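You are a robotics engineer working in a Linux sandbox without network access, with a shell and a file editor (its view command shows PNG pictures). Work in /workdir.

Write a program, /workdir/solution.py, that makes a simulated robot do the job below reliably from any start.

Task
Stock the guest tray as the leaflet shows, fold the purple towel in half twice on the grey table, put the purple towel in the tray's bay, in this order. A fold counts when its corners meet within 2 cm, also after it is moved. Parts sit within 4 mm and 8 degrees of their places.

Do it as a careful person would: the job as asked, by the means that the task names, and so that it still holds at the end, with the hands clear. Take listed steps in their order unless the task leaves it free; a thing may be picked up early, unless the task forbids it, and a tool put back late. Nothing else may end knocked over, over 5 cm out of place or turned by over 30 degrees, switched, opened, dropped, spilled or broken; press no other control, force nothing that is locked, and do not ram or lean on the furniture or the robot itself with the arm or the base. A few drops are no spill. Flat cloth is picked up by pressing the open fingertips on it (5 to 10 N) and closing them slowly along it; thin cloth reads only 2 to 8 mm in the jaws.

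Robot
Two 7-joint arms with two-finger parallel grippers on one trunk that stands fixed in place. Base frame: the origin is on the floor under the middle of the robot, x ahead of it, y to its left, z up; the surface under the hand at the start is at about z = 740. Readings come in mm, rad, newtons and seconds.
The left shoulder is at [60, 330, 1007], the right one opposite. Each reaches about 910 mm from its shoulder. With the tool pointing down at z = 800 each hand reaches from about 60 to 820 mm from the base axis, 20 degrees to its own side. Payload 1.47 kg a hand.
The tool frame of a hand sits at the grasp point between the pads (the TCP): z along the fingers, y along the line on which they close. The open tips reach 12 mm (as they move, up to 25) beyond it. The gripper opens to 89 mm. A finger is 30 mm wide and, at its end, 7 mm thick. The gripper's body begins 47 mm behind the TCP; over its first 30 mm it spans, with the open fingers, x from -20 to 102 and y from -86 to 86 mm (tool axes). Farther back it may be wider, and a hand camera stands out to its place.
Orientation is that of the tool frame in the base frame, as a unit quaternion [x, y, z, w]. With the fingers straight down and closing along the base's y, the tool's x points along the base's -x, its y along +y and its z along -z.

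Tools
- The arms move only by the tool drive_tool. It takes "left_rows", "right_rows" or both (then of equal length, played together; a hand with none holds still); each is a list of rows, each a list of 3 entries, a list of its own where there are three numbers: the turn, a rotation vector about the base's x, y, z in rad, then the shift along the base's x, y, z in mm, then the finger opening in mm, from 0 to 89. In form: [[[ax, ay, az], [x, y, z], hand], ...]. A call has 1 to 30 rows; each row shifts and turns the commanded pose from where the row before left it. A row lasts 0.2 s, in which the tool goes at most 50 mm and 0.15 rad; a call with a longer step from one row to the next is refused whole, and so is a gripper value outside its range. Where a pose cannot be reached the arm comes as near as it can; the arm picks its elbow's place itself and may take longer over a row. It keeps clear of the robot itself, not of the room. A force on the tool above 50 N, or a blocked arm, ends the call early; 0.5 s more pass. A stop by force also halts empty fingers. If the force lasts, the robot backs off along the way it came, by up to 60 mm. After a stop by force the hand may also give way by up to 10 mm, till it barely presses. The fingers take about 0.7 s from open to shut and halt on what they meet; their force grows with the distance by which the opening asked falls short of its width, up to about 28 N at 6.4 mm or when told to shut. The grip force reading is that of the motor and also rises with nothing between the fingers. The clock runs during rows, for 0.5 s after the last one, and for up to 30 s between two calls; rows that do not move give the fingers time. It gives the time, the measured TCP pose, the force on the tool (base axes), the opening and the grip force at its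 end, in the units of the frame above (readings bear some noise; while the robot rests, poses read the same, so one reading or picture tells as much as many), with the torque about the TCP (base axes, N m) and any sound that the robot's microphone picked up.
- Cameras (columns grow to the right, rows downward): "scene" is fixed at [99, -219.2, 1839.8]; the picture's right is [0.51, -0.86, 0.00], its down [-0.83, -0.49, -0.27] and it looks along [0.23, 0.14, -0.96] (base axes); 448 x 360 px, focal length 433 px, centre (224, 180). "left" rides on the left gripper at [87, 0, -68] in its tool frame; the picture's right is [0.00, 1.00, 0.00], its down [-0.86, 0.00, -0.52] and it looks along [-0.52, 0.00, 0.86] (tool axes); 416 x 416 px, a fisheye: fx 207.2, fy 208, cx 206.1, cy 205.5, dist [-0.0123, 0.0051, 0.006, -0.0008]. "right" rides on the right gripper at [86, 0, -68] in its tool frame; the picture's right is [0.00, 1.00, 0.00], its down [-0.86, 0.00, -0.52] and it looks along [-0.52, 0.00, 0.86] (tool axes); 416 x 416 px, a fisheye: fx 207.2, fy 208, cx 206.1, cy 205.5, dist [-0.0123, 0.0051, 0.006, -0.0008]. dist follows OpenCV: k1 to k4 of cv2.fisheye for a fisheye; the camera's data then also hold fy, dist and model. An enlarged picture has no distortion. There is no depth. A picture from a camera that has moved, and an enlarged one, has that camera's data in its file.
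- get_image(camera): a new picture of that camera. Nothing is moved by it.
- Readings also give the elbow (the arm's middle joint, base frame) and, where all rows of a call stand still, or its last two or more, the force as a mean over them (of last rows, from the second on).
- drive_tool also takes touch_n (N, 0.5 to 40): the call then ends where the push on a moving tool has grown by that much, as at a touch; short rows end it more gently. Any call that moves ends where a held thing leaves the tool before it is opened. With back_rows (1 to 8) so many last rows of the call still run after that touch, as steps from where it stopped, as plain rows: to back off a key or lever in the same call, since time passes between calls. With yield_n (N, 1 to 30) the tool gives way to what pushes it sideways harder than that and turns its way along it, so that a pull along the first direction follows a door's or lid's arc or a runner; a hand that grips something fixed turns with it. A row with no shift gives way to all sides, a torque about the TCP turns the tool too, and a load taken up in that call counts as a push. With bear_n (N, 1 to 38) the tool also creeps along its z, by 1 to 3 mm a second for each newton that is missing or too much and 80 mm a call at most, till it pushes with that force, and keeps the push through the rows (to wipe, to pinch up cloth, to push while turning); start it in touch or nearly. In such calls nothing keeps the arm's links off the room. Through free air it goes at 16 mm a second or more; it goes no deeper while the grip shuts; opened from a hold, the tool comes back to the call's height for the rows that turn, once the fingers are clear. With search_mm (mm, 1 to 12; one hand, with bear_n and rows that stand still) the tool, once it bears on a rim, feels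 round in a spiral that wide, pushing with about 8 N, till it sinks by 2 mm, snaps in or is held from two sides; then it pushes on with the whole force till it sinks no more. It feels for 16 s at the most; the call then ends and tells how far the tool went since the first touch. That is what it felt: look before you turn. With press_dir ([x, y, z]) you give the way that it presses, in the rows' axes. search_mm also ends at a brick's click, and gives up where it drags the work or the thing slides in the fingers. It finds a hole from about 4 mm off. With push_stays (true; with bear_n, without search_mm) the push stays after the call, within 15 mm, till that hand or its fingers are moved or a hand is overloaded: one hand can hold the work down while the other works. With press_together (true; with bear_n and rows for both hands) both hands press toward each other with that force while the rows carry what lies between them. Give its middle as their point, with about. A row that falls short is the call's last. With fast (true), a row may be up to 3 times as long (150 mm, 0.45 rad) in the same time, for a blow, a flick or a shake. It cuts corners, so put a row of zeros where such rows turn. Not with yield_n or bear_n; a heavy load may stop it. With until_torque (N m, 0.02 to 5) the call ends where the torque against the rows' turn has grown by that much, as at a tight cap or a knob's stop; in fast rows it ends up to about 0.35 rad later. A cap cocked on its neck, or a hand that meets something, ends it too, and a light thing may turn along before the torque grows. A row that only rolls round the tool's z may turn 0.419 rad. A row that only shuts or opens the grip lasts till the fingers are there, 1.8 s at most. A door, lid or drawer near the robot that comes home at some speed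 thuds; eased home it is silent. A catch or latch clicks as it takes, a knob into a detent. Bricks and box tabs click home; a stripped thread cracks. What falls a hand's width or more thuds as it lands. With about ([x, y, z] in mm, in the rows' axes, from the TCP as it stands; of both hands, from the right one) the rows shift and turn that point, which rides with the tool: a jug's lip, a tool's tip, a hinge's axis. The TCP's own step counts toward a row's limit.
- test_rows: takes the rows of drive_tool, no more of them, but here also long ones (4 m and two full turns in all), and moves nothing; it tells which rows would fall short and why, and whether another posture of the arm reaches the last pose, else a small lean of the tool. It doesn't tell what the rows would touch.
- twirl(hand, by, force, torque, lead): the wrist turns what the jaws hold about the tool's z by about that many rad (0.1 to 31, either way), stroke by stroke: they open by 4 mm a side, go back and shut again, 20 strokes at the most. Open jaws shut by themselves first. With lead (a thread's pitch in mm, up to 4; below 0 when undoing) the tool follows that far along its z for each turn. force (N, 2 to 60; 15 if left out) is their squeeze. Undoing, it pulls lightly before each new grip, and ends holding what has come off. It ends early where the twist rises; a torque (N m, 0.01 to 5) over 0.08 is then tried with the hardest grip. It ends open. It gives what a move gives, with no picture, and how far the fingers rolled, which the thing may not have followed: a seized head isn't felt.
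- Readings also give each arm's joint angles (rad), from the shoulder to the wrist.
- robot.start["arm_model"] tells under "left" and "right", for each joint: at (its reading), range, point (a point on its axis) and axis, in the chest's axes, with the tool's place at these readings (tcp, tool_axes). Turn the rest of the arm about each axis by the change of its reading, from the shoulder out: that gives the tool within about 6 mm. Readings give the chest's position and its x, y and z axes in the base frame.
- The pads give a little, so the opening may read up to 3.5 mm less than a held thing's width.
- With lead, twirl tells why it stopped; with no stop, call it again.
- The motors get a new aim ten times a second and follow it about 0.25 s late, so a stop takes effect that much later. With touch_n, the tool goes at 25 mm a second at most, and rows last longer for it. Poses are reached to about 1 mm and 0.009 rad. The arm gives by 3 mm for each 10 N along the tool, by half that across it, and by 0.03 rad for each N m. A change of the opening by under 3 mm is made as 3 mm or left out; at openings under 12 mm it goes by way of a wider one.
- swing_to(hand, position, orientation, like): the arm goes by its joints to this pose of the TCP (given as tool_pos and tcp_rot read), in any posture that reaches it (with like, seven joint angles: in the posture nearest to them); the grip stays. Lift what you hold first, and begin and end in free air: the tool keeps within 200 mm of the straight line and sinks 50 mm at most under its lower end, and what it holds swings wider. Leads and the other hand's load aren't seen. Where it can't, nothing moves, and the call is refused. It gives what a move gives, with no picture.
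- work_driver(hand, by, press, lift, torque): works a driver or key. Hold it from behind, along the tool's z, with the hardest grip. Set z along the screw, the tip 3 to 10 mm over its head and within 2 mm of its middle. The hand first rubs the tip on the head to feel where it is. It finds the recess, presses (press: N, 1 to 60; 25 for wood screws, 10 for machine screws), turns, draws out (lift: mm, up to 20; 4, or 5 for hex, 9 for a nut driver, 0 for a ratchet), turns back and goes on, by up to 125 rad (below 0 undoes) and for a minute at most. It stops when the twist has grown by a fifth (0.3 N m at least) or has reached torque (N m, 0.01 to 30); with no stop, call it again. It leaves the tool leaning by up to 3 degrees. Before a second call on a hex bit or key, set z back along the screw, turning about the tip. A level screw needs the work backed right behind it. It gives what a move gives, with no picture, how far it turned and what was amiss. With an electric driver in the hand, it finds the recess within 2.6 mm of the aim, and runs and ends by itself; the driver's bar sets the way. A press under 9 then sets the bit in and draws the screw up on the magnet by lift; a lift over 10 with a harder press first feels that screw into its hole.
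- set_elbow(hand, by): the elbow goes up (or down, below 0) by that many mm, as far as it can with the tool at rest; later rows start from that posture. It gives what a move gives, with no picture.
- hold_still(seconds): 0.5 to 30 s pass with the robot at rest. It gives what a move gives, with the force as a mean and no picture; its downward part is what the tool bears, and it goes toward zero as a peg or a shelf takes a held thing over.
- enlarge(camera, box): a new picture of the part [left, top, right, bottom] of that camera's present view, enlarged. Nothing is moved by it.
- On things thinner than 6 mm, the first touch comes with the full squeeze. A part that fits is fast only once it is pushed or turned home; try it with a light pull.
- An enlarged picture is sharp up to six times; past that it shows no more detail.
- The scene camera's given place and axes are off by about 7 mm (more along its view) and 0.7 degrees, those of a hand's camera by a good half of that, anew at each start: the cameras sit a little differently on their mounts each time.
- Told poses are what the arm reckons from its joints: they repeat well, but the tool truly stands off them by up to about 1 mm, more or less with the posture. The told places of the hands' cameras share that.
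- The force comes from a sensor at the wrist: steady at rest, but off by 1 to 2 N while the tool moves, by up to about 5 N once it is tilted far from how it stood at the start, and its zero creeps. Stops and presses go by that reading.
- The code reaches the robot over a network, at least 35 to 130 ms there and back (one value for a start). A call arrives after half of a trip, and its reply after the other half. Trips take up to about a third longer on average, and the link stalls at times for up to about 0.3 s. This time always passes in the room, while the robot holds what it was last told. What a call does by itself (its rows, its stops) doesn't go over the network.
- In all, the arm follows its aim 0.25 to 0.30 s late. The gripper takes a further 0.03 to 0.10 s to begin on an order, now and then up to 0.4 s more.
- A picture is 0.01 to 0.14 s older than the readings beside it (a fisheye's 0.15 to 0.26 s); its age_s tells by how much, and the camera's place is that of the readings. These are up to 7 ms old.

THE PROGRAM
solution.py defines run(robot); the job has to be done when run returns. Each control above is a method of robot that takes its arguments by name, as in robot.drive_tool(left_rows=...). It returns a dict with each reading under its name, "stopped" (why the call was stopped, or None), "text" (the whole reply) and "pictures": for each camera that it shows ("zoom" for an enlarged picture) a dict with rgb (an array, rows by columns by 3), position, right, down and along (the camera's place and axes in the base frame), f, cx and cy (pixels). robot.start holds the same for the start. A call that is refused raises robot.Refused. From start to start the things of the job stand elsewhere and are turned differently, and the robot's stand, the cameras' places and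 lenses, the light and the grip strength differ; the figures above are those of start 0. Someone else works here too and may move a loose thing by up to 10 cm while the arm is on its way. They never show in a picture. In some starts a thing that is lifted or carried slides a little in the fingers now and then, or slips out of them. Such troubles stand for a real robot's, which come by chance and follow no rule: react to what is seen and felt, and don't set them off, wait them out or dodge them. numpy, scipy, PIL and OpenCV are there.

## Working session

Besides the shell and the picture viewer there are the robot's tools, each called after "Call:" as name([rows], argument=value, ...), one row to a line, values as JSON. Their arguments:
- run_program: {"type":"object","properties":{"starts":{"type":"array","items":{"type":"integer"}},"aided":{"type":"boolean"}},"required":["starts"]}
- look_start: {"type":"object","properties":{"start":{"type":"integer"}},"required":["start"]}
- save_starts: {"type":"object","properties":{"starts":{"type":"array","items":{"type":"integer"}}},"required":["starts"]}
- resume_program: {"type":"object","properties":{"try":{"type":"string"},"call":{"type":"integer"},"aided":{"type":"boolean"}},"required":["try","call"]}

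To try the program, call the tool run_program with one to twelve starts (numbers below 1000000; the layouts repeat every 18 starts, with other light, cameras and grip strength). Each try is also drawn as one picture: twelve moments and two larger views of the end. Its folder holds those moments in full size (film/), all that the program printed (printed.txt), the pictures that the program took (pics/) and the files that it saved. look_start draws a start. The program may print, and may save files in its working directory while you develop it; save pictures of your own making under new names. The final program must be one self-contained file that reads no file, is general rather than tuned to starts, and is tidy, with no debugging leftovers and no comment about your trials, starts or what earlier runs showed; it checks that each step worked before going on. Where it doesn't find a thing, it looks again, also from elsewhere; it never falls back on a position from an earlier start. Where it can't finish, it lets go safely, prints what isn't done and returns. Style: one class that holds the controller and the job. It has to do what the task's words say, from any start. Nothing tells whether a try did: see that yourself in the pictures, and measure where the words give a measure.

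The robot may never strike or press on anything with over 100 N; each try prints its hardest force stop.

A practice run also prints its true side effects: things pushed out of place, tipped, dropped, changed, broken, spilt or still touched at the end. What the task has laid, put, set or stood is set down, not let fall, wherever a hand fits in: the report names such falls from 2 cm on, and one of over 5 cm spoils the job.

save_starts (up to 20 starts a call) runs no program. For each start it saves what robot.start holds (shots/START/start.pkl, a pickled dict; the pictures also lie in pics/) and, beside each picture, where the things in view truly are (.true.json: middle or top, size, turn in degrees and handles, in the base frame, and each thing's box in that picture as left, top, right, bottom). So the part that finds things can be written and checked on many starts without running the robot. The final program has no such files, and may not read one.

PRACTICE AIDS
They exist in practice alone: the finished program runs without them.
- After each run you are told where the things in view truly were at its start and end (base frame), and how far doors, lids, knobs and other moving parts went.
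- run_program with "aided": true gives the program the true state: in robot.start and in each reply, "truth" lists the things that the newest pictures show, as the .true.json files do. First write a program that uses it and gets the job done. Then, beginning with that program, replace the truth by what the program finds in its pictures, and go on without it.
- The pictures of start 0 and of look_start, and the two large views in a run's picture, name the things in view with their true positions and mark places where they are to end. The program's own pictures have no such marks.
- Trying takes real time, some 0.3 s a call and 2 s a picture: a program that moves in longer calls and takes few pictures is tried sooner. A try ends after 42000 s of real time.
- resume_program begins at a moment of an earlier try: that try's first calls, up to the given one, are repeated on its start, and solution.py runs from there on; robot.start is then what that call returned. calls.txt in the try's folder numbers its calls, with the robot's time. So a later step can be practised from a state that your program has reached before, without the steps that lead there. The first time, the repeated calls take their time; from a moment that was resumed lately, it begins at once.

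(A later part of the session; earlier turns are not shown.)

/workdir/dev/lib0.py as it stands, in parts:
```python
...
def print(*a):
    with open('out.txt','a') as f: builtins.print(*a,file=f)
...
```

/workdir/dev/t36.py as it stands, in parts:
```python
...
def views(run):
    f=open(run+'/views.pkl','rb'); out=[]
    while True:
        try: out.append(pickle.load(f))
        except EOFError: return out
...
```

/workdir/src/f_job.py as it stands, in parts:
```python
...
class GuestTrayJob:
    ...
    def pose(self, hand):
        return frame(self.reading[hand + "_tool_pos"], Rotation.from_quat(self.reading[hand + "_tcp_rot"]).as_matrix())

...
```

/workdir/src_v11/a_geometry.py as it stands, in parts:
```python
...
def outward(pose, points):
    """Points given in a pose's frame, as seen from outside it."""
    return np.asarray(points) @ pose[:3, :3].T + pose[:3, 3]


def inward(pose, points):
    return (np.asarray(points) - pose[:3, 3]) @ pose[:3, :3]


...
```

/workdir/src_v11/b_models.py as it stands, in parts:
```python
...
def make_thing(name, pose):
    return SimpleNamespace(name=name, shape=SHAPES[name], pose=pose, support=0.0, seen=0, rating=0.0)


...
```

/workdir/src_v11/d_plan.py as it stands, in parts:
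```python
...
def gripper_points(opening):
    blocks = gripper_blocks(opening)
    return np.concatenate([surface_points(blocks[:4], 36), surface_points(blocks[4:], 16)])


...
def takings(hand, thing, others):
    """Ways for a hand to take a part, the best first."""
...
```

```bash
cd /workdir && cat > dev/t39.py <<'E'
exec(open('/workdir/dev/t36.py').read().split("if __name__")[0])
V=views('/workdir/runs/061_start8'); T={n:make_thing(n,p) for n,p in V[29]['things'].items()}
for n in('dish','rack'): print(n,T[n].pose[:3,3])
oth=[t for t in T.values() if t.name!='rack']
for p in takings('right',T['rack'],oth)[:8]:
    pts=inward(T['dish'].pose,outward(p.take,gripper_points(round(p.width+p.slack)))); low=pts[pts[:,2]<10]
    print(p.width,p.slack,round(p.cost,1),len(low),low[:8].tolist() and low.round(1).tolist())
E
python3 dev/t39.py
```

```text
dish [ 517.2 -233.9  768.6]
rack [ 520.7 -233.7  768. ]
44.0 10 9.5 21 [[-6.4, -32.2, 8.9], [-0.4, -23.8, 0.2], [7.4, -23.8, 1.9], [15.2, -23.9, 3.5], [23.0, -23.9, 5.1], [25.0, -29.9, 5.3], [19.2, -31.9, 4.0], [11.3, -31.8, 2.4], [3.5, -31.8, 0.8], [-4.3, -31.8, -0.9], [-2.4, -36.2, 9.6], [-6.4, -32.2, 8.9], [-0.7, 38.1, 2.5], [7.1, 38.1, 4.1], [14.9, 38.1, 5.7], [22.8, 38.1, 7.4], [24.8, 32.1, 7.6], [18.9, 30.1, 6.3], [11.1, 30.1, 4.6], [3.2, 30.1, 3.0], [-4.6, 30.2, 1.4]]
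30 3.5 12.6 32 [[-15.9, -2.2, 10.0], [-15.9, -10.2, 9.7], [-21.9, -12.2, 9.6], [-23.9, -6.3, 9.8], [-15.9, 14.1, 0.6], [-15.9, 6.1, 0.3], [-15.9, -1.9, -0.0], [-15.8, -9.9, -0.3], [-21.8, -11.9, -0.4], [-23.8, -5.9, -0.2], [-23.9, 2.1, 0.1], [-23.9, 10.1, 0.4], [-23.9, 18.1, 0.7], [-15.9, -2.2, 10.0], [-15.9, -10.2, 9.7], [-21.9, -12.2, 9.6], [-27.9, -10.3, 9.6], [-27.9, -2.3, 9.9], [26.1, -10.0, 10.0], [20.1, -12.1, 9.9], [26.1, 14.3, 0.8], [26.1, 6.3, 0.6], [26.1, -1.7, 0.3], [26.2, -9.7, -0.0], [20.2, -11.7, -0.1], [18.2, -5.7, 0.1], [18.1, 2.3, 0.4], [18.1, 10.3, 0.6], [18.1, 18.3, 0.9], [30.1, -10.0, 10.0], [24.1, -12.1, 9.9], [18.1, -10.1, 9.9]]
```

```bash
cd /workdir; ls src dev; wc -l src/*.py; cat src/a_*.py src/b_*.py
```

```text
dev:
arm.py
cal0.npy
calR.pkl
cfg.py
cl.py
crop.py
debug.py
ds.py
e1.py
e10.py
e11.py
e12.py
e13.py
e2.py
e3.py
e4.py
e5.py
e6.py
e7.py
e8.py
e9.py
ed.py
fk.py
fr.py
ft.py
half.pkl
lay.py
lib0.py
m2.py
m3.py
m4.py
m5.py
m6.py
meas.py
mf.py
o1.txt
o2.txt
t1.py
t10.py
t11.py
t12.py
t13.py
t14.py
t15.py
t16.py
t17.py
t18.py
t19.py
t2.py
t20.py
t21.py
t22.py
t23.py
t24.py
t25.py
t26.py
t27.py
t28.py
t29.py
t3.py
t30.py
t31.py
t32.py
t33.py
t34.py
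t35.py
t36.py
t37.py
t38.py
t39.py
t4.py
t5.py
t6.py
t7.py
t8.py
t9.py
tray0.pkl
world0.pkl
world1.pkl
world10.pkl
world11.pkl
world12.pkl
world13.pkl
world14.pkl
world15.pkl
world16.pkl
world17.pkl
world2.pkl
world3.pkl
world4.pkl
world5.pkl
world6.pkl
world7.pkl
world8.pkl
world9.pkl
xa.py
xb.py
xc.py
xd.py
xe.py

src:
a_geometry.py
b_models.py
c_vision.py
d_find.py
d_plan.py
e_cloth.py
f_job.py
  140 src/a_geometry.py
   67 src/b_models.py
  197 src/c_vision.py
  289 src/d_find.py
  227 src/d_plan.py
   81 src/e_cloth.py
  664 src/f_job.py
 1665 total
"""Stock the guest tray, fold the purple towel twice and lay it in the tray's bay.

Lengths are in mm and angles in rad. A pose is a 4x4 matrix. Everything is found with the hand
cameras, by fitting the outlines of simple solid models to the edges in their pictures.
"""
from functools import lru_cache
from itertools import permutations, product
from types import SimpleNamespace

import cv2
import numpy as np
from scipy import fft, ndimage
from scipy.spatial.transform import Rotation

TABLE = 740.0
UP = np.array([0.0, 0.0, 1.0])
HANDS = ("left", "right")


# ---------------------------------------------------------------------------------------- geometry

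def unit(vector):
    vector = np.asarray(vector, float)
    return vector / (np.linalg.norm(vector, axis=-1, keepdims=True) + 1e-12)


def wrap(angle):
    return (angle + np.pi) % (2 * np.pi) - np.pi


def heading(vector):
    return np.arctan2(vector[1], vector[0])


def turn(vector):
    return Rotation.from_rotvec(vector).as_matrix()


def turn_between(first, second):
    """The rotation vector, in base axes, that takes one pose's orientation to another's."""
    return Rotation.from_matrix(second[:3, :3] @ first[:3, :3].T).as_rotvec()


def arc_between(first, second):
    """The shortest rotation vector that takes one direction to another."""
    axis = np.cross(first, second)
    return unit(axis) * np.arctan2(np.linalg.norm(axis), first @ second)


def frame(position=(0, 0, 0), rotation=np.eye(3)):
    pose = np.eye(4)
    pose[:3, :3], pose[:3, 3] = rotation, position
    return pose


def shifted(pose, shift):
    return frame(pose[:3, 3] + shift, pose[:3, :3])


def inverse(pose):
    return frame(-pose[:3, 3] @ pose[:3, :3], pose[:3, :3].T)


def outward(pose, points):
    """Points given in a pose's frame, as seen from outside it."""
    return np.asarray(points) @ pose[:3, :3].T + pose[:3, 3]


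def inward(pose, points):
    return (np.asarray(points) - pose[:3, 3]) @ pose[:3, :3]


def block(x, y, z, radius=0):
    """An upright box with rounded corners, from its spans: middle, half sizes and radius."""
    spans = np.array([x, y, z], float)
    return np.r_[spans.mean(1), np.ptp(spans, axis=1) / 2, radius]


def box_corners(half):
    return np.array(list(product((-1, 1), repeat=3))) * half


def distance(blocks, points):
    """Signed distance from points to the nearest of some blocks."""
    out = np.abs(points[..., None, :] - blocks[:, :3]) - blocks[:, 3:6]
    radius = blocks[:, 6]
    x, y, z = out[..., 0] + radius, out[..., 1] + radius, out[..., 2]
    side = np.hypot(np.maximum(x, 0), np.maximum(y, 0)) + np.minimum(np.maximum(x, y), 0) - radius
    return (np.hypot(np.maximum(side, 0), np.maximum(z, 0)) + np.minimum(np.maximum(side, z), 0)).min(-1)


def rim(length, width, z, radius=0, x=0, y=0):
    """The corners of a level rectangle with rounded corners."""
    angles = np.linspace(0, np.pi / 2, 7 if radius else 1)
    points = []
    for quarter, (sx, sy) in enumerate(((1, 1), (-1, 1), (-1, -1), (1, -1))):
        for angle in angles + quarter * np.pi / 2:
            points.append([x + sx * (length / 2 - radius) + radius * np.cos(angle),
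                           y + sy * (width / 2 - radius) + radius * np.sin(angle), z])
    return np.array(points)


def circle(radius, z, x=0, y=0):
    return rim(2 * radius, 2 * radius, z, radius, x, y)


def along(corners, spacing):
    """Evenly spaced points on a closed polygon, and its direction at each."""
    steps = np.roll(corners, -1, 0) - corners
    lengths = np.linalg.norm(steps, axis=1)
    ends = np.cumsum(lengths)
    places = np.arange(spacing / 2, ends[-1], spacing)
    side = np.searchsorted(ends, places)
    directions = unit(steps[side])
    return corners[side] + directions * (places - ends[side] + lengths[side])[:, None], directions


def surface_points(blocks, spacing):
    points = []
    for solid in blocks:
        for z in np.linspace(-solid[5], solid[5], int(2 * solid[5] / spacing) + 2):
            points.append(along(rim(*2 * solid[3:5], solid[2] + z, solid[6], *solid[:2]), spacing / 2)[0])
    return np.concatenate(points)


def fingertip(opening):
    """How far the fingertips reach beyond the TCP."""
    return float(np.interp(opening, [0, 15, 28, 44, 56, 70, 89], [24.6, 25.2, 25.1, 23.7, 22, 18.8, 12.5]))


def gripper_blocks(opening):
    """The gripper, its camera and the wrist, in the tool frame."""
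    tip, gap = fingertip(opening), opening / 2
    blocks = [block((-20, 37), (-52, 52), (-150, -47), 15), block((30, 102), (-26, 26), (-112, -47)),
              block((-53, -30), (-25, 25), (-115, -75)), block((-52, 52), (-52, 52), (-290, -140), 50)]
    for side in (-1, 1):
        for wide, thick, near, far in ((15, 8, 0, 10), (15, 12, 10, 30), (16, 20, 30, 40), (19, 30, 40, 52),
                                       (19, 41, 52, 85)):
            blocks.append(block((-wide, wide), (side * gap, side * (gap + thick)), (tip - far, tip - near)))
    return np.array(blocks)


# ------------------------------------------------------------------------------------------ models

def make_shape(blocks, hulls=(), lines=(), spacing=3.0, halo=1.5, **more):
    """Blocks give the bulk, hulls the silhouette and lines the edges that show from above."""
    blocks = np.array(blocks)
    return SimpleNamespace(blocks=blocks, hulls=[np.concatenate(hull) for hull in hulls], lines=list(lines),
                           half=(np.abs(blocks[:, :3]) + blocks[:, 3:6]).max(0), spacing=spacing, halo=halo, **more)


def make_thing(name, pose):
    return SimpleNamespace(name=name, shape=SHAPES[name], pose=pose, support=0.0, seen=0, rating=0.0)


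BOTTLES = ("yellow", "pink", "green")
FLAT = ("dish", "rack", "soap")
ROUND = (*BOTTLES, "mug")
PARTS = (*FLAT, *ROUND)
GROUNDS = ("board", "towel", "tray")
# Ratings above which a thing is taken to be there, and above which there is no need to look further.
SURE, PLAIN = 0.3, 0.48
RINGS = ((87.5, 101.9), (123.1, 61.8), (51.9, 61.8))
SEATS = {"dish": (87.5, -85.7, 28), "rack": (87.5, -85.7, 26.5), "soap": (87.5, -85.7, 45), "mug": (87.5, -5.4, 48)}
BAY = (-54.5, 0, 7)
SLATS = (-30, -10, 10, 30)
# Hue, its tolerance (both in degrees) and the least saturation, in Lab colours with the table as grey.
COLOURS = {"yellow": (89, 10, 0.45), "pink": (16, 22, 0.2), "green": (136, 20, 0.25), "mug": (-90, 22, 0.1),
           "soap": (69, 8, 0.39), "board": (70, 12, 0.18), "towel": (-48, 16, 0.22), "cream": (70, 60, 0.032)}
TRAY_BLOCKS = [block((-145, 145), (-125, 125), (0, 7)), block((30, 145), (-125, 125), (0, 24.5)),
               block((-145, -139), (-125, 125), (0, 24.5)), block((-145, 30), (119, 125), (0, 24.5)),
               block((-145, 30), (-125, -119), (0, 24.5))]
DECK_LINES = [circle(26.7, 24.6, 87.5, -5.4), rim(90.5, 60.3, 25, 0, 87.5, -85.7), rim(115, 173, 25, 0, 87.5, 38.3),
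              *(circle(radius, 25.25, *ring) for ring in RINGS for radius in (20.7, 15.5))]
SHAPES = {
    "fingers": make_shape(
        [block((0, 1), (0, 1), (-99, -98))], spacing=1.5,
        hulls=[[rim(28.8, 6.5, 11.7, 0, -1.1, 49.05 * side), rim(28.8, 9, -12, 0, -1.1, 50.3 * side)] for side in (-1, 1)]),
    "tray": make_shape(TRAY_BLOCKS, [[rim(290, 250, 1), rim(290, 250, 24.5)]], DECK_LINES, halo=-1),
    "deck": make_shape(TRAY_BLOCKS, lines=DECK_LINES),
    "board": make_shape([block((-150, 150), (-85, 85), (0, 9))], lines=[rim(300, 170, 9)], spacing=6.0, halo=-1),
    "leaflet": make_shape([block((0.5 * z - 3, 200), (-250, 250), (z, z + 30)) for z in range(0, 270, 30)]),
    "walls": make_shape([block((-900, 900), span, (0, 900)) for span in ((15, 500), (-1950, -1470))]),
    "towel": make_shape([block((-173, 173), (-123, 123), (0, 4))], halo=-9),
    "bundle": make_shape([block((-68, 68), (-50, 50), (-50, 50))]),
    "dish": make_shape(
        [block((-42.5, 42.5), (-28, 28), (-9, -6), 8)]
        + [block((-37, 37), (25.4 * side, 28 * side), (-9, 9)) for side in (-1, 1)]
        + [block((39.9 * side, 42.5 * side), (-23, 23), (-9, 9)) for side in (-1, 1)],
        hulls=[[rim(85, 56, 8.6, 8), rim(84, 55, -8, 8)]], lines=[rim(85, 56, 8.6, 8), rim(79.8, 50.8, 9, 6)]),
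    "rack": make_shape(
        [block((x - 5, x + 5), (-22, 22), (0, 4.5)) for x in SLATS]
        + [block((-35, 35), (y - 3, y + 3), (-4.5, 0)) for y in (-15, 15)],
        lines=[rim(9.6, 43.8, 4.5, x=x) for x in SLATS]),
    "soap": make_shape(
        [block((-31, 31), (-20, 20), (-7, 7), 8), block((-25, 25), (-14, 14), (-13, 13), 3)],
        hulls=[[rim(45 + 17 * np.cos(a), 23 + 17 * np.cos(a), side * (5 + 8 * np.sin(a)), 0.1 + 8.5 * np.cos(a))
                for a in np.linspace(0, np.pi / 2, 5) for side in (-1, 1)]]),
    "mug": make_shape(
        [block((-28.3, 28.3), (-28.3, 28.3), (20, 41), 28.3), block((-25, 25), (-25, 25), (-41, 20), 25)],
        hulls=[[circle(28.6, 41), circle(25, -41)]], lines=[circle(28.6, 41), circle(25.5, 41)]),
    **dict.fromkeys(BOTTLES, make_shape(
        [block((-14, 14), (-14, 14), (-41, 22), 14), block((-10, 10), (-10, 10), (22, 41), 10)],
        hulls=[[circle(13, -41), circle(14, -38), circle(14, 21), circle(10.4, 26)],
               [circle(10.3, 27), circle(10.3, 40.6)]],
        lines=[circle(10.3, 40.6)], spacing=2.0)),
}
```

```bash
cd /workdir; cat src/d_plan.py
```

```text
# ---------------------------------------------------------------------------------------- planning

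SHOULDERS = {"left": np.array([60.0, 330, 1007]), "right": np.array([60.0, -330, 1007])}
# Where the tools wait and where they look over the table from, and which way their cameras stand out.
PARKING = {"left": (300, 480, 60), "right": (340, -540, 0)}
SURVEY = {"left": ((400, 330, -90), (363, 400, 0), (363, 230, 0), (363, 60, 0), (400, 140, 90), (400, 350, 90)),
          "right": ((440, -150, 90), (430, -340, 90), (400, -400, 0), (430, -480, -90), (430, -300, -90),
                    (450, -100, -90))}
PARTS_ZONE = ((410, 240), (230, 400))
TRAY_ZONE = ((430, -400), (260, 340))
TABLE_ZONE = ((430, -20), (260, 660))
# How far below its top a flat part is gripped.
GRIP_DEPTH = {"dish": 10, "rack": 7, "soap": 16}
# The height above the table that the fingertips keep over the rim round a flat part's seat.
TIP_FLOOR = {"dish": 26, "rack": 38.5, "soap": 38.5}
# How far a part may be from its seat, sideways, in height and in angle.
PLAY = {name: np.array([3.2, 4, 0.11] if name in ("rack", "soap") else [4.5, 4.5, 0.12]) for name in PARTS}
# The height above which nothing stands but the leaflet.
CLEAR = TABLE + 108


def pointing_down(position, camera_heading, lean=(0, 0, 0)):
    return frame(position, turn(lean) @ turn(UP * camera_heading) @ np.diag([1.0, -1, -1]))


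def bearing(hand, position):
    return heading(position - SHOULDERS[hand])


def posture(hand, pose):
    """A tool's lean, and its swivel, which is 0 when the camera points away from the shoulder."""
    lean = arc_between(-UP, pose[:3, 2])
    return lean, wrap(heading(turn(-lean) @ pose[:3, 0]) - bearing(hand, pose[:3, 3]))


def glide(hand, start, end, count):
    """Poses on a straight line, turning the way round that the wrist allows."""
    (lean, swivel), (last_lean, last_swivel) = posture(hand, start), posture(hand, end)
    poses = []
    for share in np.linspace(0, 1, count + 1)[1:]:
        position = start[:3, 3] + share * (end - start)[:3, 3]
        poses.append(pointing_down(position, bearing(hand, position) + swivel + share * (last_swivel - swivel),
                                   lean + share * (last_lean - lean)))
    return poses


def backed(pose, by):
    return pose @ frame(UP * -by)


def strain(hand, pose):
    """How awkward a tool pose is for an arm; infinite if it is plainly out of reach."""
    lean, swivel = posture(hand, pose)
    wrist = backed(pose, 250)[:3, 3] - SHOULDERS[hand]
    reach = np.hypot(*wrist[:2])
    if abs(swivel) > 2.75 or reach > 690 or np.linalg.norm(lean) > (0.65 if hand == "left" else 1.3):
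        return np.inf
    leaning_in = max(0, pose[:2, 2] @ wrist[:2] / reach)
    return ((swivel / 2.4) ** 4 + np.linalg.norm(lean) + 3 * lean @ lean + (max(0, reach - 620) / 50) ** 2
            + leaning_in * max(0, 450 - reach) / 25)


@lru_cache(None)
def gripper_points(opening):
    blocks = gripper_blocks(opening)
    return np.concatenate([surface_points(blocks[:4], 36), surface_points(blocks[4:], 16)])


def forearm_points(pose):
    """How far to either side the forearm may bulge out above a tool."""
    return backed(pose, 250)[:3, 3] + [[0, 125, 50], [0, -125, 50]]


def gaps(points, things):
    """The distance from each point to the nearest thing, as far as it is under 50 mm."""
    nearest = np.full(len(points), 50.0)
    for thing in things:
        local = inward(thing.pose, points)
        near = (np.abs(local) < thing.shape.half + 50).all(1)
        nearest[near] = np.minimum(nearest[near], distance(thing.shape.blocks, local[near]))
    return nearest


def crowding(pose, opening, things):
    """How little room the gripper has at a pose; infinite if it would touch something."""
    local = gripper_points(round(opening))
    points, allowance = outward(pose, local), 5 * (local[:, 2] < -20)
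    if gaps(forearm_points(pose), things).min() < 0:
        return np.inf
    floor = np.minimum(points[:, 2] - TABLE, gaps(points, [thing for thing in things if thing.name in GROUNDS]))
    side = (gaps(points, [thing for thing in things if thing.name not in GROUNDS]) - allowance / 2).min()
    if (floor - allowance).min() < 1 or side < 1.5:
        return np.inf
    return 4 * max(0, 1 - side / 14) ** 2


def grip(point, closing, down, pitch, width, depth):
    """A tool pose, pitched about its closing line, whose fingers shut on a width and reach past a point."""
    approach = turn(closing * pitch) @ down
    reach = (depth - 15 * abs(np.sin(pitch))) / np.cos(pitch)
    rotation = np.c_[np.cross(closing, approach), closing, approach]
    return frame(point + approach * (reach - fingertip(width)), rotation)


def grips(thing):
    """Ways to take a part as it lies: the tool's pose, the width met, the most room round it and how poor the hold is."""
    pose, half, found = thing.pose, thing.shape.half, []
    if thing.name in FLAT:
        top = outward(pose, UP * half[2])
        for axis, way, aside, pitch, share in product((1, 0), (1, -1), (0, 9, -9), (0, 0.2, -0.2, 0.4, -0.4), (1, 0.7)):
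            width, depth = 2 * half[axis], share * GRIP_DEPTH[thing.name]
            if share == 1 or abs(pitch) < 0.3:
                take = grip(top + aside * pose[:3, 1 - axis], way * pose[:3, axis], -pose[:3, 2], pitch, width, depth)
                found.append((take, width, 89 - width, 0.08 * abs(aside) + 8 * abs(pitch) + 8 * (1 - share) + 9 * (width > 76)))
        if thing.name == "rack":
            found += [(grip(top, way * pose[:3, 0], -pose[:3, 2], 0, 30, 4), 30, 3.5, 9) for way in (1, -1)]
    elif pose[2, 2] > 0.7:
        point, width = outward(pose, UP * (26 if thing.name == "mug" else 14)), 2 * half[0]
        for yaw, pitch in product(np.radians(np.arange(0, 360, 15)), (0, 0.4, -0.4)):
            closing = unit(np.cross(pose[:3, 2], turn(UP * yaw)[0]))
            found.append((grip(point, closing, -pose[:3, 2], pitch, width, 11 + 12 * abs(pitch)), width, 16, 0))
    else:
        point, width = outward(pose, UP * 8), 2 * half[0]
        for pitch, way, roll in product((-0.35, 0, 0.35, 0.6, 0.8, 1.0), (1, -1), (0, 0.3, -0.3)):
            down = turn(pose[:3, 2] * roll) @ -UP
            closing, depth = way * unit(np.cross(pose[:3, 2], down)), min(half[0] - 3.5, 20) - 20 * abs(roll)
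            found.append((grip(point, closing, down, way * pitch, width, depth), width, 16, 25 * abs(roll)))
    return found


def turns_of(name, pose, alike=True):
    """A pose turned about its upright; if alike, only as the part's symmetry makes it look the same."""
    step = 180 if alike and name in FLAT else 15
    return [pose @ frame(rotation=turn(UP * yaw)) for yaw in np.radians(np.arange(0, 360, step))]


def nearest_turn(name, goal, pose):
    """Of the poses that a part's symmetry makes the same as a goal, the one nearest to a pose."""
    if name in FLAT:
        return min(turns_of(name, goal), key=lambda each: np.linalg.norm(turn_between(pose, each)))
    return frame(goal[:3, 3], turn(arc_between(pose[:3, 2], goal[:3, 2])) @ pose[:3, :3])


def misfit(name, pose, goal):
    """How far a part is from a goal, sideways, in height and in angle, its symmetry set aside."""
    error = (pose - goal)[:3, 3]
    angle = np.linalg.norm(turn_between(pose, nearest_turn(name, goal, pose)))
    return np.array([np.hypot(*error[:2]), abs(error[2]), angle])


def free_spots(thing, things, shunned):
    """A few standing poses for a part on clear ground that both hands reach, the best first.

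    shunned gives poses to stay away from, each with a distance.
    """
    name, half = thing.name, thing.shape.half
    lying = name in ROUND and thing.pose[2, 2] < 0.7
    under = circle(np.hypot(half[0], half[2 if lying else 1]) + 7, TABLE + 15)
    standing = [other for other in things if other.name not in ("board", "towel")]
    # The towel keeps a lying bottle from rolling, but is a poor floor for a standing one.
    on_towel = -3 if lying else 1 if name in FLAT else 3
    rated, spots = [], []
    for x, y in product(range(330, 511, 15), range(-150, 261, 15)):
        heights = ground_height(under + [x, y, 0], things) - TABLE
        room = gaps(under + [x, y, 0], standing).min()
        reach = max(np.hypot(x - shoulder[0], y - shoulder[1]) for shoulder in SHOULDERS.values())
        if np.ptp(heights) < (5 if name in FLAT else 1) and heights.max() < 10 and room > 7 and reach < 660:
            cost = np.ptp(heights) / 2 + (heights.max() == 4) * on_towel + (50 - room) / 10 + np.hypot(x - 410, y - 40) / 120
            rated.append((cost, (x, y, TABLE + heights.max() + half[2])))
    for _, place in sorted(rated):
        if len(spots) < 4 and all(np.linalg.norm(pose[:3, 3] - place) > apart for pose, apart in shunned):
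            spots.append(frame(place))
            shunned = [*shunned, (spots[-1], 50)]
    return spots


def placings(plan, place, others, direct):
    """Ways to set down in its seat, or at a free spot, what a hand holds as planned, the best first.

    A round part that is held too squarely from the side to be stood up is laid down again, its top toward the right arm.
    """
    options, goals, extra = [], turns_of(plan.name, place, direct), 0 if direct else 4
    if direct and plan.name in FLAT:
        others = [other for other in others if other.name not in FLAT]
    lay = not direct and plan.name in ROUND and plan.hold[2, 2] > (-0.7 if plan.hand == "left" else -0.3)
    if lay:
        lying = levelled(plan.name, frame(place[:3, 3], pointing_down(UP, 0)[:3, :3] @ plan.hold[:3, :3]), others)
        goals, extra = [frame(lying[:3, 3], goal[:3, :3] @ lying[:3, :3]) for goal in goals], 14
    for goal in sorted(goals, key=lambda goal: strain(plan.hand, goal @ inverse(plan.hold)))[:16]:
        put = goal @ inverse(plan.hold)
        cost = strain(plan.hand, put) + 0.15 * abs(posture(plan.hand, put)[1] - posture(plan.hand, plan.take)[1])
        if np.isfinite(cost):
            cost += crowding(shifted(put, UP * 3), plan.width + plan.slack / 2, others)
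        if np.isfinite(cost):
            cost += plan.cost + extra + 2 * lay * goal[:3, 2] @ unit((goal[:3, 3] - SHOULDERS["right"]) * [1, 1, 0])
            options.append(SimpleNamespace(**{**vars(plan), "cost": cost, "goal": goal, "put": put, "direct": direct}))
    return sorted(options, key=lambda option: option.cost)


def takings(hand, thing, others):
    """Ways for a hand to take a part, the best first."""
    options, grounds = [], [other for other in others if other.name in GROUNDS]
    for take, width, room, cost in grips(thing):
        cost += strain(hand, take)
        if np.isfinite(cost):
            cost, slack = min((cost + crowding(take, width + slack, others) + (16 - slack) / 6, slack)
                              for slack in {min(16, room), min(10, room)})
        if np.isfinite(cost) and np.isfinite(crowding(shifted(take, UP), width, grounds)):
            options.append(SimpleNamespace(name=thing.name, hand=hand, cost=cost, take=take, width=width, slack=slack,
                                           hold=inverse(take) @ thing.pose))
    return sorted(options, key=lambda option: option.cost)


def raised(pose, plan=None):
    """A tool pose, lifted if need be until the gripper and what it holds pass over everything."""
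    points = gripper_points(50)
    if plan:
        points = np.r_[points, outward(plan.hold, box_corners(SHAPES[plan.name].half))]
    return shifted(pose, UP * max(0, CLEAR - outward(pose, points)[:, 2].min()))


def route(hand, start, end, plan=None):
    """Poses that lead up, across and down from one pose to another."""
    across = glide(hand, raised(start, plan), raised(end, plan), 5)
    return [raised(pose, plan) for pose in (start, *across)] + [end]
```

```bash
cd /workdir; sed -n 1,420p src/f_job.py
```

```text
# --------------------------------------------------------------------------------------------- job

class GuestTrayJob:
    """Controls the robot and does the job. A step that goes wrong raises RuntimeError."""

    def __init__(self, robot):
        self.robot = robot
        self.reading = dict(robot.start)
        self.openings = dict.fromkeys(HANDS, 89.0)
        self.cameras = {hand: SimpleNamespace(correction=np.eye(4), grey=None, lens=None) for hand in HANDS}
        self.things = {}
        self.seats = {}
        self.seated = set()
        self.brink = None
        self.load = None
        self.slides = dict.fromkeys(THICKNESS, 0)
        self.troubles = (RuntimeError, robot.Refused)

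    def work(self):
        steps = [("look over the table", self.prepare), ("stock the tray", self.stock_tray),
                 ("fold the towel", self.fold_towel), ("put the towel in the bay", self.stow_towel)]
        try:
            while steps:
                steps[0][1]()
                steps.pop(0)
        except self.troubles as trouble:
            print(f"Not done: {', '.join(name for name, _ in steps)} ({trouble}).")
        for hand in HANDS:
            try:
                self.let_go(hand)
                self.park(hand)
            except self.troubles as trouble:
                print(f"The {hand} hand is not parked ({trouble}).")

    # ------------------------------------------------------------------------------------- moving

    def pose(self, hand):
        return frame(self.reading[hand + "_tool_pos"], Rotation.from_quat(self.reading[hand + "_tcp_rot"]).as_matrix())

    def width(self, hand):
        return self.reading[hand + "_gripper_width"]

    def is_at(self, hand, pose, slack=4):
        now = self.pose(hand)
        return np.linalg.norm((now - pose)[:3, 3]) < slack and np.linalg.norm(turn_between(now, pose)) < slack / 80

    def is_tucked(self):
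        """Whether the left elbow leans inward, away from the wall beside it, or will as the arm draws back."""
        arm = turn(UP * bearing("left", self.pose("left")[:3, 3]))
        return ((self.reading["left_elbow"] - SHOULDERS["left"]) @ arm[:, 1] < -45
                or self.reading["left_joint angles"][1] > 0 and self.reading["left_joint angles"][2] > 0.6)

    def rows(self, paths, opening=None, step=45, swing=0.14):
        """Rows that lead the tools together through their lists of poses."""
        rows, last = {hand: [] for hand in paths}, {hand: self.pose(hand) for hand in paths}
        for index, poses in enumerate(zip(*paths.values())):
            moves = [(turn_between(last[hand], pose), (pose - last[hand])[:3, 3]) for hand, pose in zip(paths, poses)]
            count = 1 + int((np.linalg.norm(moves, axis=2) / [swing, step]).max())
            for hand, pose, move in zip(paths, poses, moves):
                grip = self.openings[hand] if opening is None else opening[index] if np.ndim(opening) else opening
                rows[hand] += [[*(np.array(move) / count).tolist(), float(grip)]] * count
                last[hand] = pose
        return rows

    def drive(self, paths, opening=None, step=45, awaited="as much as was asked", **options):
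        """Play paths; tells whether an awaited stop, such as a touch, ended them."""
        rows = self.rows(paths, opening, step)
        for first in range(0, len(next(iter(rows.values()))), 30):
            chunks = {hand: each[first:first + 30] for hand, each in rows.items()}
            self.reading = self.robot.drive_tool(**{hand + "_rows": each for hand, each in chunks.items()}, **options)
            self.openings.update({hand: each[-1][2] for hand, each in chunks.items()})
            if self.reading["stopped"]:
                if awaited in self.reading["stopped"]:
                    return True
                raise RuntimeError(self.reading["stopped"])
        return False

    def set_grip(self, hand, opening):
        self.drive({hand: [self.pose(hand)] * 2}, opening)

    def swing(self, hand, pose):
        """Go to a pose in free air by the joints, into the arm's handiest posture."""
        side, tuck = (1, 0.8) if hand == "left" else (-1, 0.4)
        stretch = np.clip((np.linalg.norm((backed(pose, 250)[:3, 3] - SHOULDERS[hand])[:2]) - 360) / 200, 0, 1.3)
        like = np.array([-side * bearing(hand, pose[:3, 3]) - tuck, 1.2 * stretch - 0.4, tuck, 2.3 - 0.9 * stretch,
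                         0.15 - 0.6 * stretch, 1.2, side * posture(hand, pose)[1]])
        self.reading = self.robot.swing_to(hand=hand, position=pose[:3, 3].tolist(), like=like.tolist(),
                                           orientation=Rotation.from_matrix(pose[:3, :3]).as_quat().tolist())
        if self.reading["stopped"]:
            raise RuntimeError(self.reading["stopped"])

    def travel(self, hand, end, opening=None, slack=4):
        """Go to a pose, passing over everything unless it is close by."""
        load = self.load if self.load and self.load.hand == hand else None
        if hand == "left" and not self.is_tucked():
            self.drive({hand: [shifted(raised(self.pose(hand), load), UP * 30)]}, opening)
            self.swing(hand, self.pose(hand))
        path = [end] if self.is_at(hand, end, 25) else route(hand, self.pose(hand), end, load)
        self.drive({hand: path[:-1] + [shifted(end, UP * 6), end, end]}, opening)
        if not self.is_at(hand, end, slack):
            self.drive({hand: [raised(self.pose(hand), load)]})
            self.swing(hand, shifted(raised(end, load), UP * 50))
            self.drive({hand: [end, end]})
        if not self.is_at(hand, end, slack):
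            raise RuntimeError(f"the {hand} arm falls short")

    def station(self, x, y, angle, z):
        """A pose above the table, with room left between the arm and the wall."""
        limit = self.things["walls"].pose[1, 3] - 130 if "walls" in self.things else 300
        return pointing_down((x, min(y, limit), z), np.radians(angle))

    def park(self, hand):
        pose = self.station(*PARKING[hand], 1040)
        if not self.is_at(hand, pose, 30):
            self.travel(hand, pose, 89)

    def use(self, hand):
        """Get the other hand out of this one's way."""
        self.park(HANDS[hand == "left"])

    def let_go(self, hand):
        """Set down what a hand still holds, open it and lift it clear."""
        if self.openings[hand] < self.width(hand) - 2:
            pose = self.pose(hand)
            self.drive({hand: [shifted(pose, UP * min(0, TABLE + 27 - pose[2, 3]))]}, step=3, touch_n=3)
            self.set_grip(hand, min(89, self.width(hand) + 12))
        if self.load and self.load.hand == hand:
            name, below, self.load = self.load.name, self.pose(hand) @ self.load.hold, None
            if name in PARTS:
                self.things[name].pose = levelled(name, below, self.others(name))
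        self.drive({hand: [raised(self.pose(hand))]}, step=25)

    def can_do(self, plan, poses, margin=0):
        """Whether the arm reaches some poses in turn and keeps off the leaflet, the walls and the other hand."""
        path, last = [], self.pose(plan.hand)
        for pose in poses:
            path, last = path + route(plan.hand, last, pose, plan), pose
        points = np.concatenate([np.r_[outward(pose, gripper_points(50)), forearm_points(pose)] for pose in path])
        rows = self.rows({plan.hand: path}, step=999, swing=9)[plan.hand]
        other = self.pose(HANDS[plan.hand == "left"])
        return (gaps(points, [self.things["leaflet"], self.things["walls"]]).min() > -margin
                and np.linalg.norm((points - other[:3, 3])[:, :2], axis=1).min() > 70 - margin
                and "every row is in reach" in self.robot.test_rows(**{plan.hand + "_rows": rows})["text"])

    # ------------------------------------------------------------------------------------ looking

    def look(self, hand, thing=None, margin=15):
        """A wide view from a hand, or one enlarged round a thing."""
        camera, tool = self.cameras[hand], self.pose(hand)
        if thing is None:
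            reply = self.robot.get_image(camera=hand)
        else:
            pixels = project(SimpleNamespace(**{**vars(camera.lens), "tool": tool}),
                             outward(thing.pose, box_corners(thing.shape.half + [margin, margin, 0])))
            half = np.clip(np.ptp(pixels, axis=0).max() / 2, 36, 150)
            middle = np.clip((pixels.min(0) + pixels.max(0)) / 2, half, len(camera.lens.room) - half)
            reply = self.robot.enlarge(camera=hand, box=[int(edge) for edge in (*(middle - half), *(middle + half))])
        view = make_view(next(iter(reply["pictures"].values())), camera, tool, self.width(hand))
        camera.lens = camera.lens or view
        if self.load and self.load.name == "bundle":
            view.room *= cv2.dilate(colour_map(view, "towel"), np.ones((9, 9))) < 0.5
        return view

    def others(self, name):
        return [thing for thing in self.things.values() if thing.name != name]

    def note(self, thing):
        """Take note of where a thing is; what sits in the tray goes with it, or is struck off if it has left."""
        if thing.name == "tray" and self.seated:
            move = thing.pose @ inverse(self.things["tray"].pose)
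            for name in self.seated:
                self.things[name].pose = move @ self.things[name].pose
        if thing.name in self.seated and (misfit(thing.name, thing.pose, self.seat(thing.name)) > PLAY[thing.name]).any():
            self.seated.remove(thing.name)
        self.things[thing.name] = thing

    def survey(self):
        """Wide views of the whole table, by hand."""
        views = {hand: [] for hand in HANDS}
        for hand in HANDS:
            self.travel(hand, self.station(*SURVEY[hand][0], 935), 89)
        for stations in zip(*SURVEY.values()):
            ends = [self.station(*station, 935) for station in stations]
            self.drive({hand: glide(hand, self.pose(hand), end, 3) + [end] for hand, end in zip(HANDS, ends)}, 89)
            for hand in HANDS:
                views[hand].append(self.look(hand))
        return views

    def look_around(self, hand, place, close=()):
        """Wide views of a place from three sides, and enlarged ones of some things."""
        offset = place[:2] - SHOULDERS[hand][:2]
        x, y = SHOULDERS[hand][:2] + unit(offset) * np.clip(np.linalg.norm(offset), 300, 600)
        views = []
        for swivel in np.array([80, 0, -80]) * (1 if posture(hand, self.pose(hand))[1] > 0 else -1):
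            pose = self.station(min(x, 500), y, np.degrees(heading(offset)) + swivel, 950)
            self.travel(hand, raised(pose, self.load), None if self.load else 89, 50)
            views += [self.look(hand, thing) for thing in (None, *close)]
        return views

    def search(self, name, hand):
        """Find a thing again: round where it was, and if that leaves doubt all over the table."""
        pose, others = self.things[name].pose, self.others(name)
        hints = [pose, self.seat(name)] if name in self.seats else [pose]
        if not self.load and abs(pose[1, 3] - 20) > 130:
            hand = "left" if pose[1, 3] > 0 else "right"
        self.use(hand)
        thing = find(name, self.look_around(hand, pose[:3, 3]), (pose[:2, 3], 170), others, hints)
        if thing.rating < PLAIN and not self.load:
            thing = best_of([thing, find(name, sum(self.survey().values(), []), TABLE_ZONE, others, hints)])
        if thing.rating < SURE:
            raise RuntimeError(f"the {name} is not to be seen")
        self.note(thing)

    def prepare(self):
        """Bring the arms into a handy posture, true the cameras and find everything."""
        self.swing("right", pointing_down((400, -380, 1000), 0))
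        self.swing("left", pointing_down((400, 290, 1000), -np.pi / 2))
        self.note(find_walls([self.look("left")]))
        views = self.survey()
        for hand in HANDS:
            calibrate_on_fingers(views[hand])
        everywhere = views["left"] + views["right"]
        self.note(find_walls(views["left"]))
        for name in ("tray", *ROUND, "soap", "dish", "rack", "board"):
            hand, zone = ("right", TRAY_ZONE) if name == "tray" else ("left", PARTS_ZONE)
            thing = find(name, views[hand], zone, self.others(name))
            if thing.rating < SURE:
                thing = best_of([thing, find(name, everywhere, TABLE_ZONE, self.others(name))])
            self.note(thing)
            if thing.rating < SURE:
                self.search(name, hand)
            if name == "tray":
                self.note(find_leaflet(everywhere, self.things["tray"]))
        for hand, names in (("right", ["tray"]), ("left", [*ROUND, "soap", "rack"])):
            fit([self.things[name] for name in names], views[hand], list(self.things.values()), (2, 1.5, 1),
                LEVEL_DOUBT if hand == "right" else FREE_DOUBT, camera=self.cameras[hand])
        self.brink = find_brink(everywhere)
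        self.seats = find_seats(self.things["tray"], views["right"])
        self.note(find_towel(everywhere, 6) or make_thing("towel", frame([*TABLE_ZONE[0], TABLE])))
        for name in PARTS:
            thing = refit_resting(name, self.things[name].pose, views["left"], self.others(name))
            if thing.rating > SURE:
                self.note(thing)

    # ----------------------------------------------------------------------------------- stocking

    def stock_tray(self):
        for _ in range(3):
            for name in PARTS:
                self.stock(name)
            self.inspect()
            if self.seated == set(PARTS):
                return
        raise RuntimeError(f"out of place: {', '.join(set(PARTS) - self.seated)}")

    def stock(self, name):
        """Bring a part into its seat, by way of a free spot where the right hand can't do it at once."""
        last, hand, moving, lost = "it does not sit right", "right", name, False
        for _ in range(10):
            try:
                if lost:
                    self.let_go(hand)
                    self.search(moving, hand)
                if name in self.seated:
                    return
                moving, lost = name, False
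                plan = self.plan(name, True) or self.plan_room(name)
                hand, moving = plan.hand, plan.name
                if self.pick(plan):
                    if not (plan.direct and self.put(True)):
                        self.put(False)
                    self.check(hand, moving)
            except self.troubles as trouble:
                if lost and "not to be seen" in str(last):
                    raise
                last, lost = trouble, True
        if lost or name not in self.seated:
            raise RuntimeError(f"the {name} is not in its place: {last}")

    def inspect(self):
        """Look at the stocked tray from three sides, strike off what has left its seat and give the views."""
        self.use("right")
        views = self.look_around("right", self.things["tray"].pose[:3, 3], [self.things["soap"]])
        tray = refit("tray", self.things["tray"].pose, views, self.others("tray"))
        if tray.rating > SURE:
            self.note(tray)
        else:
            self.search("tray", "right")
        for name in ("soap", *ROUND):
            thing = refit_expected(name, self.seat(name), views, self.others(name), [np.eye(4)])
            if thing.rating < SURE or (misfit(name, thing.pose, self.seat(name)) > 1.4 * PLAY[name]).any():
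                self.search(name, "right")
        return views

    def seat(self, name):
        return self.things["tray"].pose @ self.seats[name]

    def plan(self, name, to_seat, shunned=()):
        """The best way to take a part and to set it down in its seat or at a free spot, or None."""
        others, shunned = self.others(name), [*shunned, (self.things[name].pose, 50)]
        takes = [take for hand in HANDS for take in takings(hand, self.things[name], others)[:10]]
        plans = [plan for take in takes if to_seat and take.hand == "right"
                 for plan in placings(take, self.seat(name), others, True)[:2]]
        spots = free_spots(self.things[name], others, shunned)
        for spot in spots or [None]:
            if spot is not None:
                plans += [plan for take in takes for plan in placings(take, spot, others, False)[:1]]
            for plan in sorted(plans, key=lambda plan: plan.cost)[:20]:
                self.use(plan.hand)
                if self.can_do(plan, [plan.take, plan.put]):
                    plan.spots = spots
                    return plan
            plans = []
        return None

    def plan_room(self, name):
        """A plan to move away a loose part that keeps the hands from another."""
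        thing = self.things[name]
        apart = {other: np.linalg.norm((self.things[other].pose - thing.pose)[:2, 3])
                 for other in set(PARTS) - self.seated - {name}}
        for other in sorted(apart, key=apart.get):
            plan = apart[other] < 140 and self.plan(other, False, [(thing.pose, 150)])
            if plan:
                return plan
        raise RuntimeError("no way to take it")

    def pick(self, plan):
        """Take a part after a close look; tells whether it still lay as the plan supposed."""
        hand, name = plan.hand, plan.name
        self.travel(hand, shifted(backed(plan.take, 20), UP * 40), plan.width + plan.slack)
        before = self.things[name]
        thing = refit_resting(name, before.pose, [self.look(hand, before)], self.others(name))
        if thing.rating < SURE:
            raise RuntimeError(f"the {name} is gone")
        self.note(thing)
        take = nearest_turn(name, thing.pose, before.pose) @ inverse(plan.hold)
        if (misfit(name, thing.pose, before.pose) > (6, 6, 0.14)).any():
            return False
        self.drive({hand: [shifted(backed(take, 20), UP * 20)]})
        if self.drive({hand: [backed(take, 20), take]}, step=4, touch_n=5) and not self.is_at(hand, take):
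            raise RuntimeError(f"the fingers met something at the {name}")
        self.set_grip(hand, plan.width - 10)
        if abs(self.width(hand) - plan.width + 1) > 4:
            raise RuntimeError(f"the {name} is not between the fingers")
        self.load, self.seated = plan, self.seated - {name}
        self.drive({hand: [shifted(self.pose(hand), UP * 25)]}, step=12)
        return True

    def measure_load(self, with_tray):
        """See how the held part sits in the fingers and, from the same place, where the tray is."""
        load, tool = self.load, self.pose(self.load.hand)
        guess = make_thing(load.name, tool @ load.hold)
        views = [self.look(load.hand, guess, 25)]
        slides = [tool @ frame(UP * down, turn([0, pitch, 0])) @ inverse(tool)
                  for down, pitch in ((0, 0), (7, 0), (3, 0.2), (3, -0.2))]
        thing = refit_expected(load.name, guess.pose, views, self.others(load.name), slides,
                               doubt=(5, 0.6, 5, 0.02, 0.2, 0.02), axes=tool[:3, :3])
        if thing.rating < SURE:
            raise RuntimeError(f"the {load.name} does not show in the hand")
        self.note(thing)
        load.hold = inverse(tool) @ thing.pose
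        if with_tray:
            self.measure_tray(load.hand, "deck", views)

    def measure_tray(self, hand, outline, views, plain=0.5):
        """See from here where the tray is; if that is in doubt, look from elsewhere too."""
        here, views = self.pose(hand), views + [self.look(hand)]
        seen = refit(outline, self.things["tray"].pose, views, self.others("tray"))
        if seen.rating < plain:
            self.search("tray", hand)
            self.travel(hand, here)
            seen = refit(outline, self.things["tray"].pose, views, self.others("tray"))
        if seen.rating > SURE:
            self.note(SimpleNamespace(**{**vars(self.things["tray"]), "pose": seen.pose, "rating": seen.rating}))

    def put(self, direct):
        """Lower the held part into its seat, or else at a free spot; tells whether it went down."""
        load, name, hand = self.load, self.load.name, self.load.hand
        entry = 18 if direct and name in ("rack", *ROUND) else 6
        for _ in range(6):
            load.take, others = self.pose(hand), self.others(name)
            places = [self.seat(name)] if direct else load.spots
            plan = next((plan for place in places for plan in placings(load, place, others, direct)[:6]
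                         if self.can_do(plan, [plan.put], 12)), None)
            if not plan:
                break
            self.travel(hand, shifted(plan.put, UP * (entry + 14)))
            self.measure_load(direct)
            goal = nearest_turn(name, self.seat(name) if direct else plan.goal, self.things[name].pose)
            sideways, _, angle = misfit(name, self.things[name].pose, goal)
            if sideways < 5 and angle < 0.12 and self.lower(goal, entry, direct):
                return True
        if not direct:
            raise RuntimeError(f"no room to set the {name} down")
        return False

    def lower(self, goal, entry, direct):
        """Line the held part up over a goal, lower it until it touches and let go if it is down."""
        load, hand = self.load, self.load.hand
        put = goal @ inverse(load.hold)
        tips = outward(put, gripper_points(round(load.width)))[:, 2].min()
        drop = max(0, TABLE + TIP_FLOOR.get(load.name, 0) * direct - tips)
        above = shifted(put, UP * (entry + 5))
        for _ in range(2):
            if not self.is_at(hand, above, 0.8):
                self.drive({hand: [above, above]}, step=10)
        below = shifted(put, UP * (drop or -2 - 4 * (not direct)))
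        limit = put[2, 3] + drop + (3 if direct and load.name == "dish" else 7)
        self.drive({hand: [below]}, step=1.5, touch_n=3.5)
        if direct and load.name in ("dish", *ROUND):
            if self.pose(hand)[2, 3] > limit:
                self.drive({hand: [shifted(below, -UP * 2)]}, step=1, touch_n=9)
            if self.pose(hand)[2, 3] > limit:
                self.feel(hand)
        if self.pose(hand)[2, 3] > limit:
            self.drive({hand: [above]}, step=10)
            return False
        self.set_grip(hand, load.width + load.slack / 2)
```

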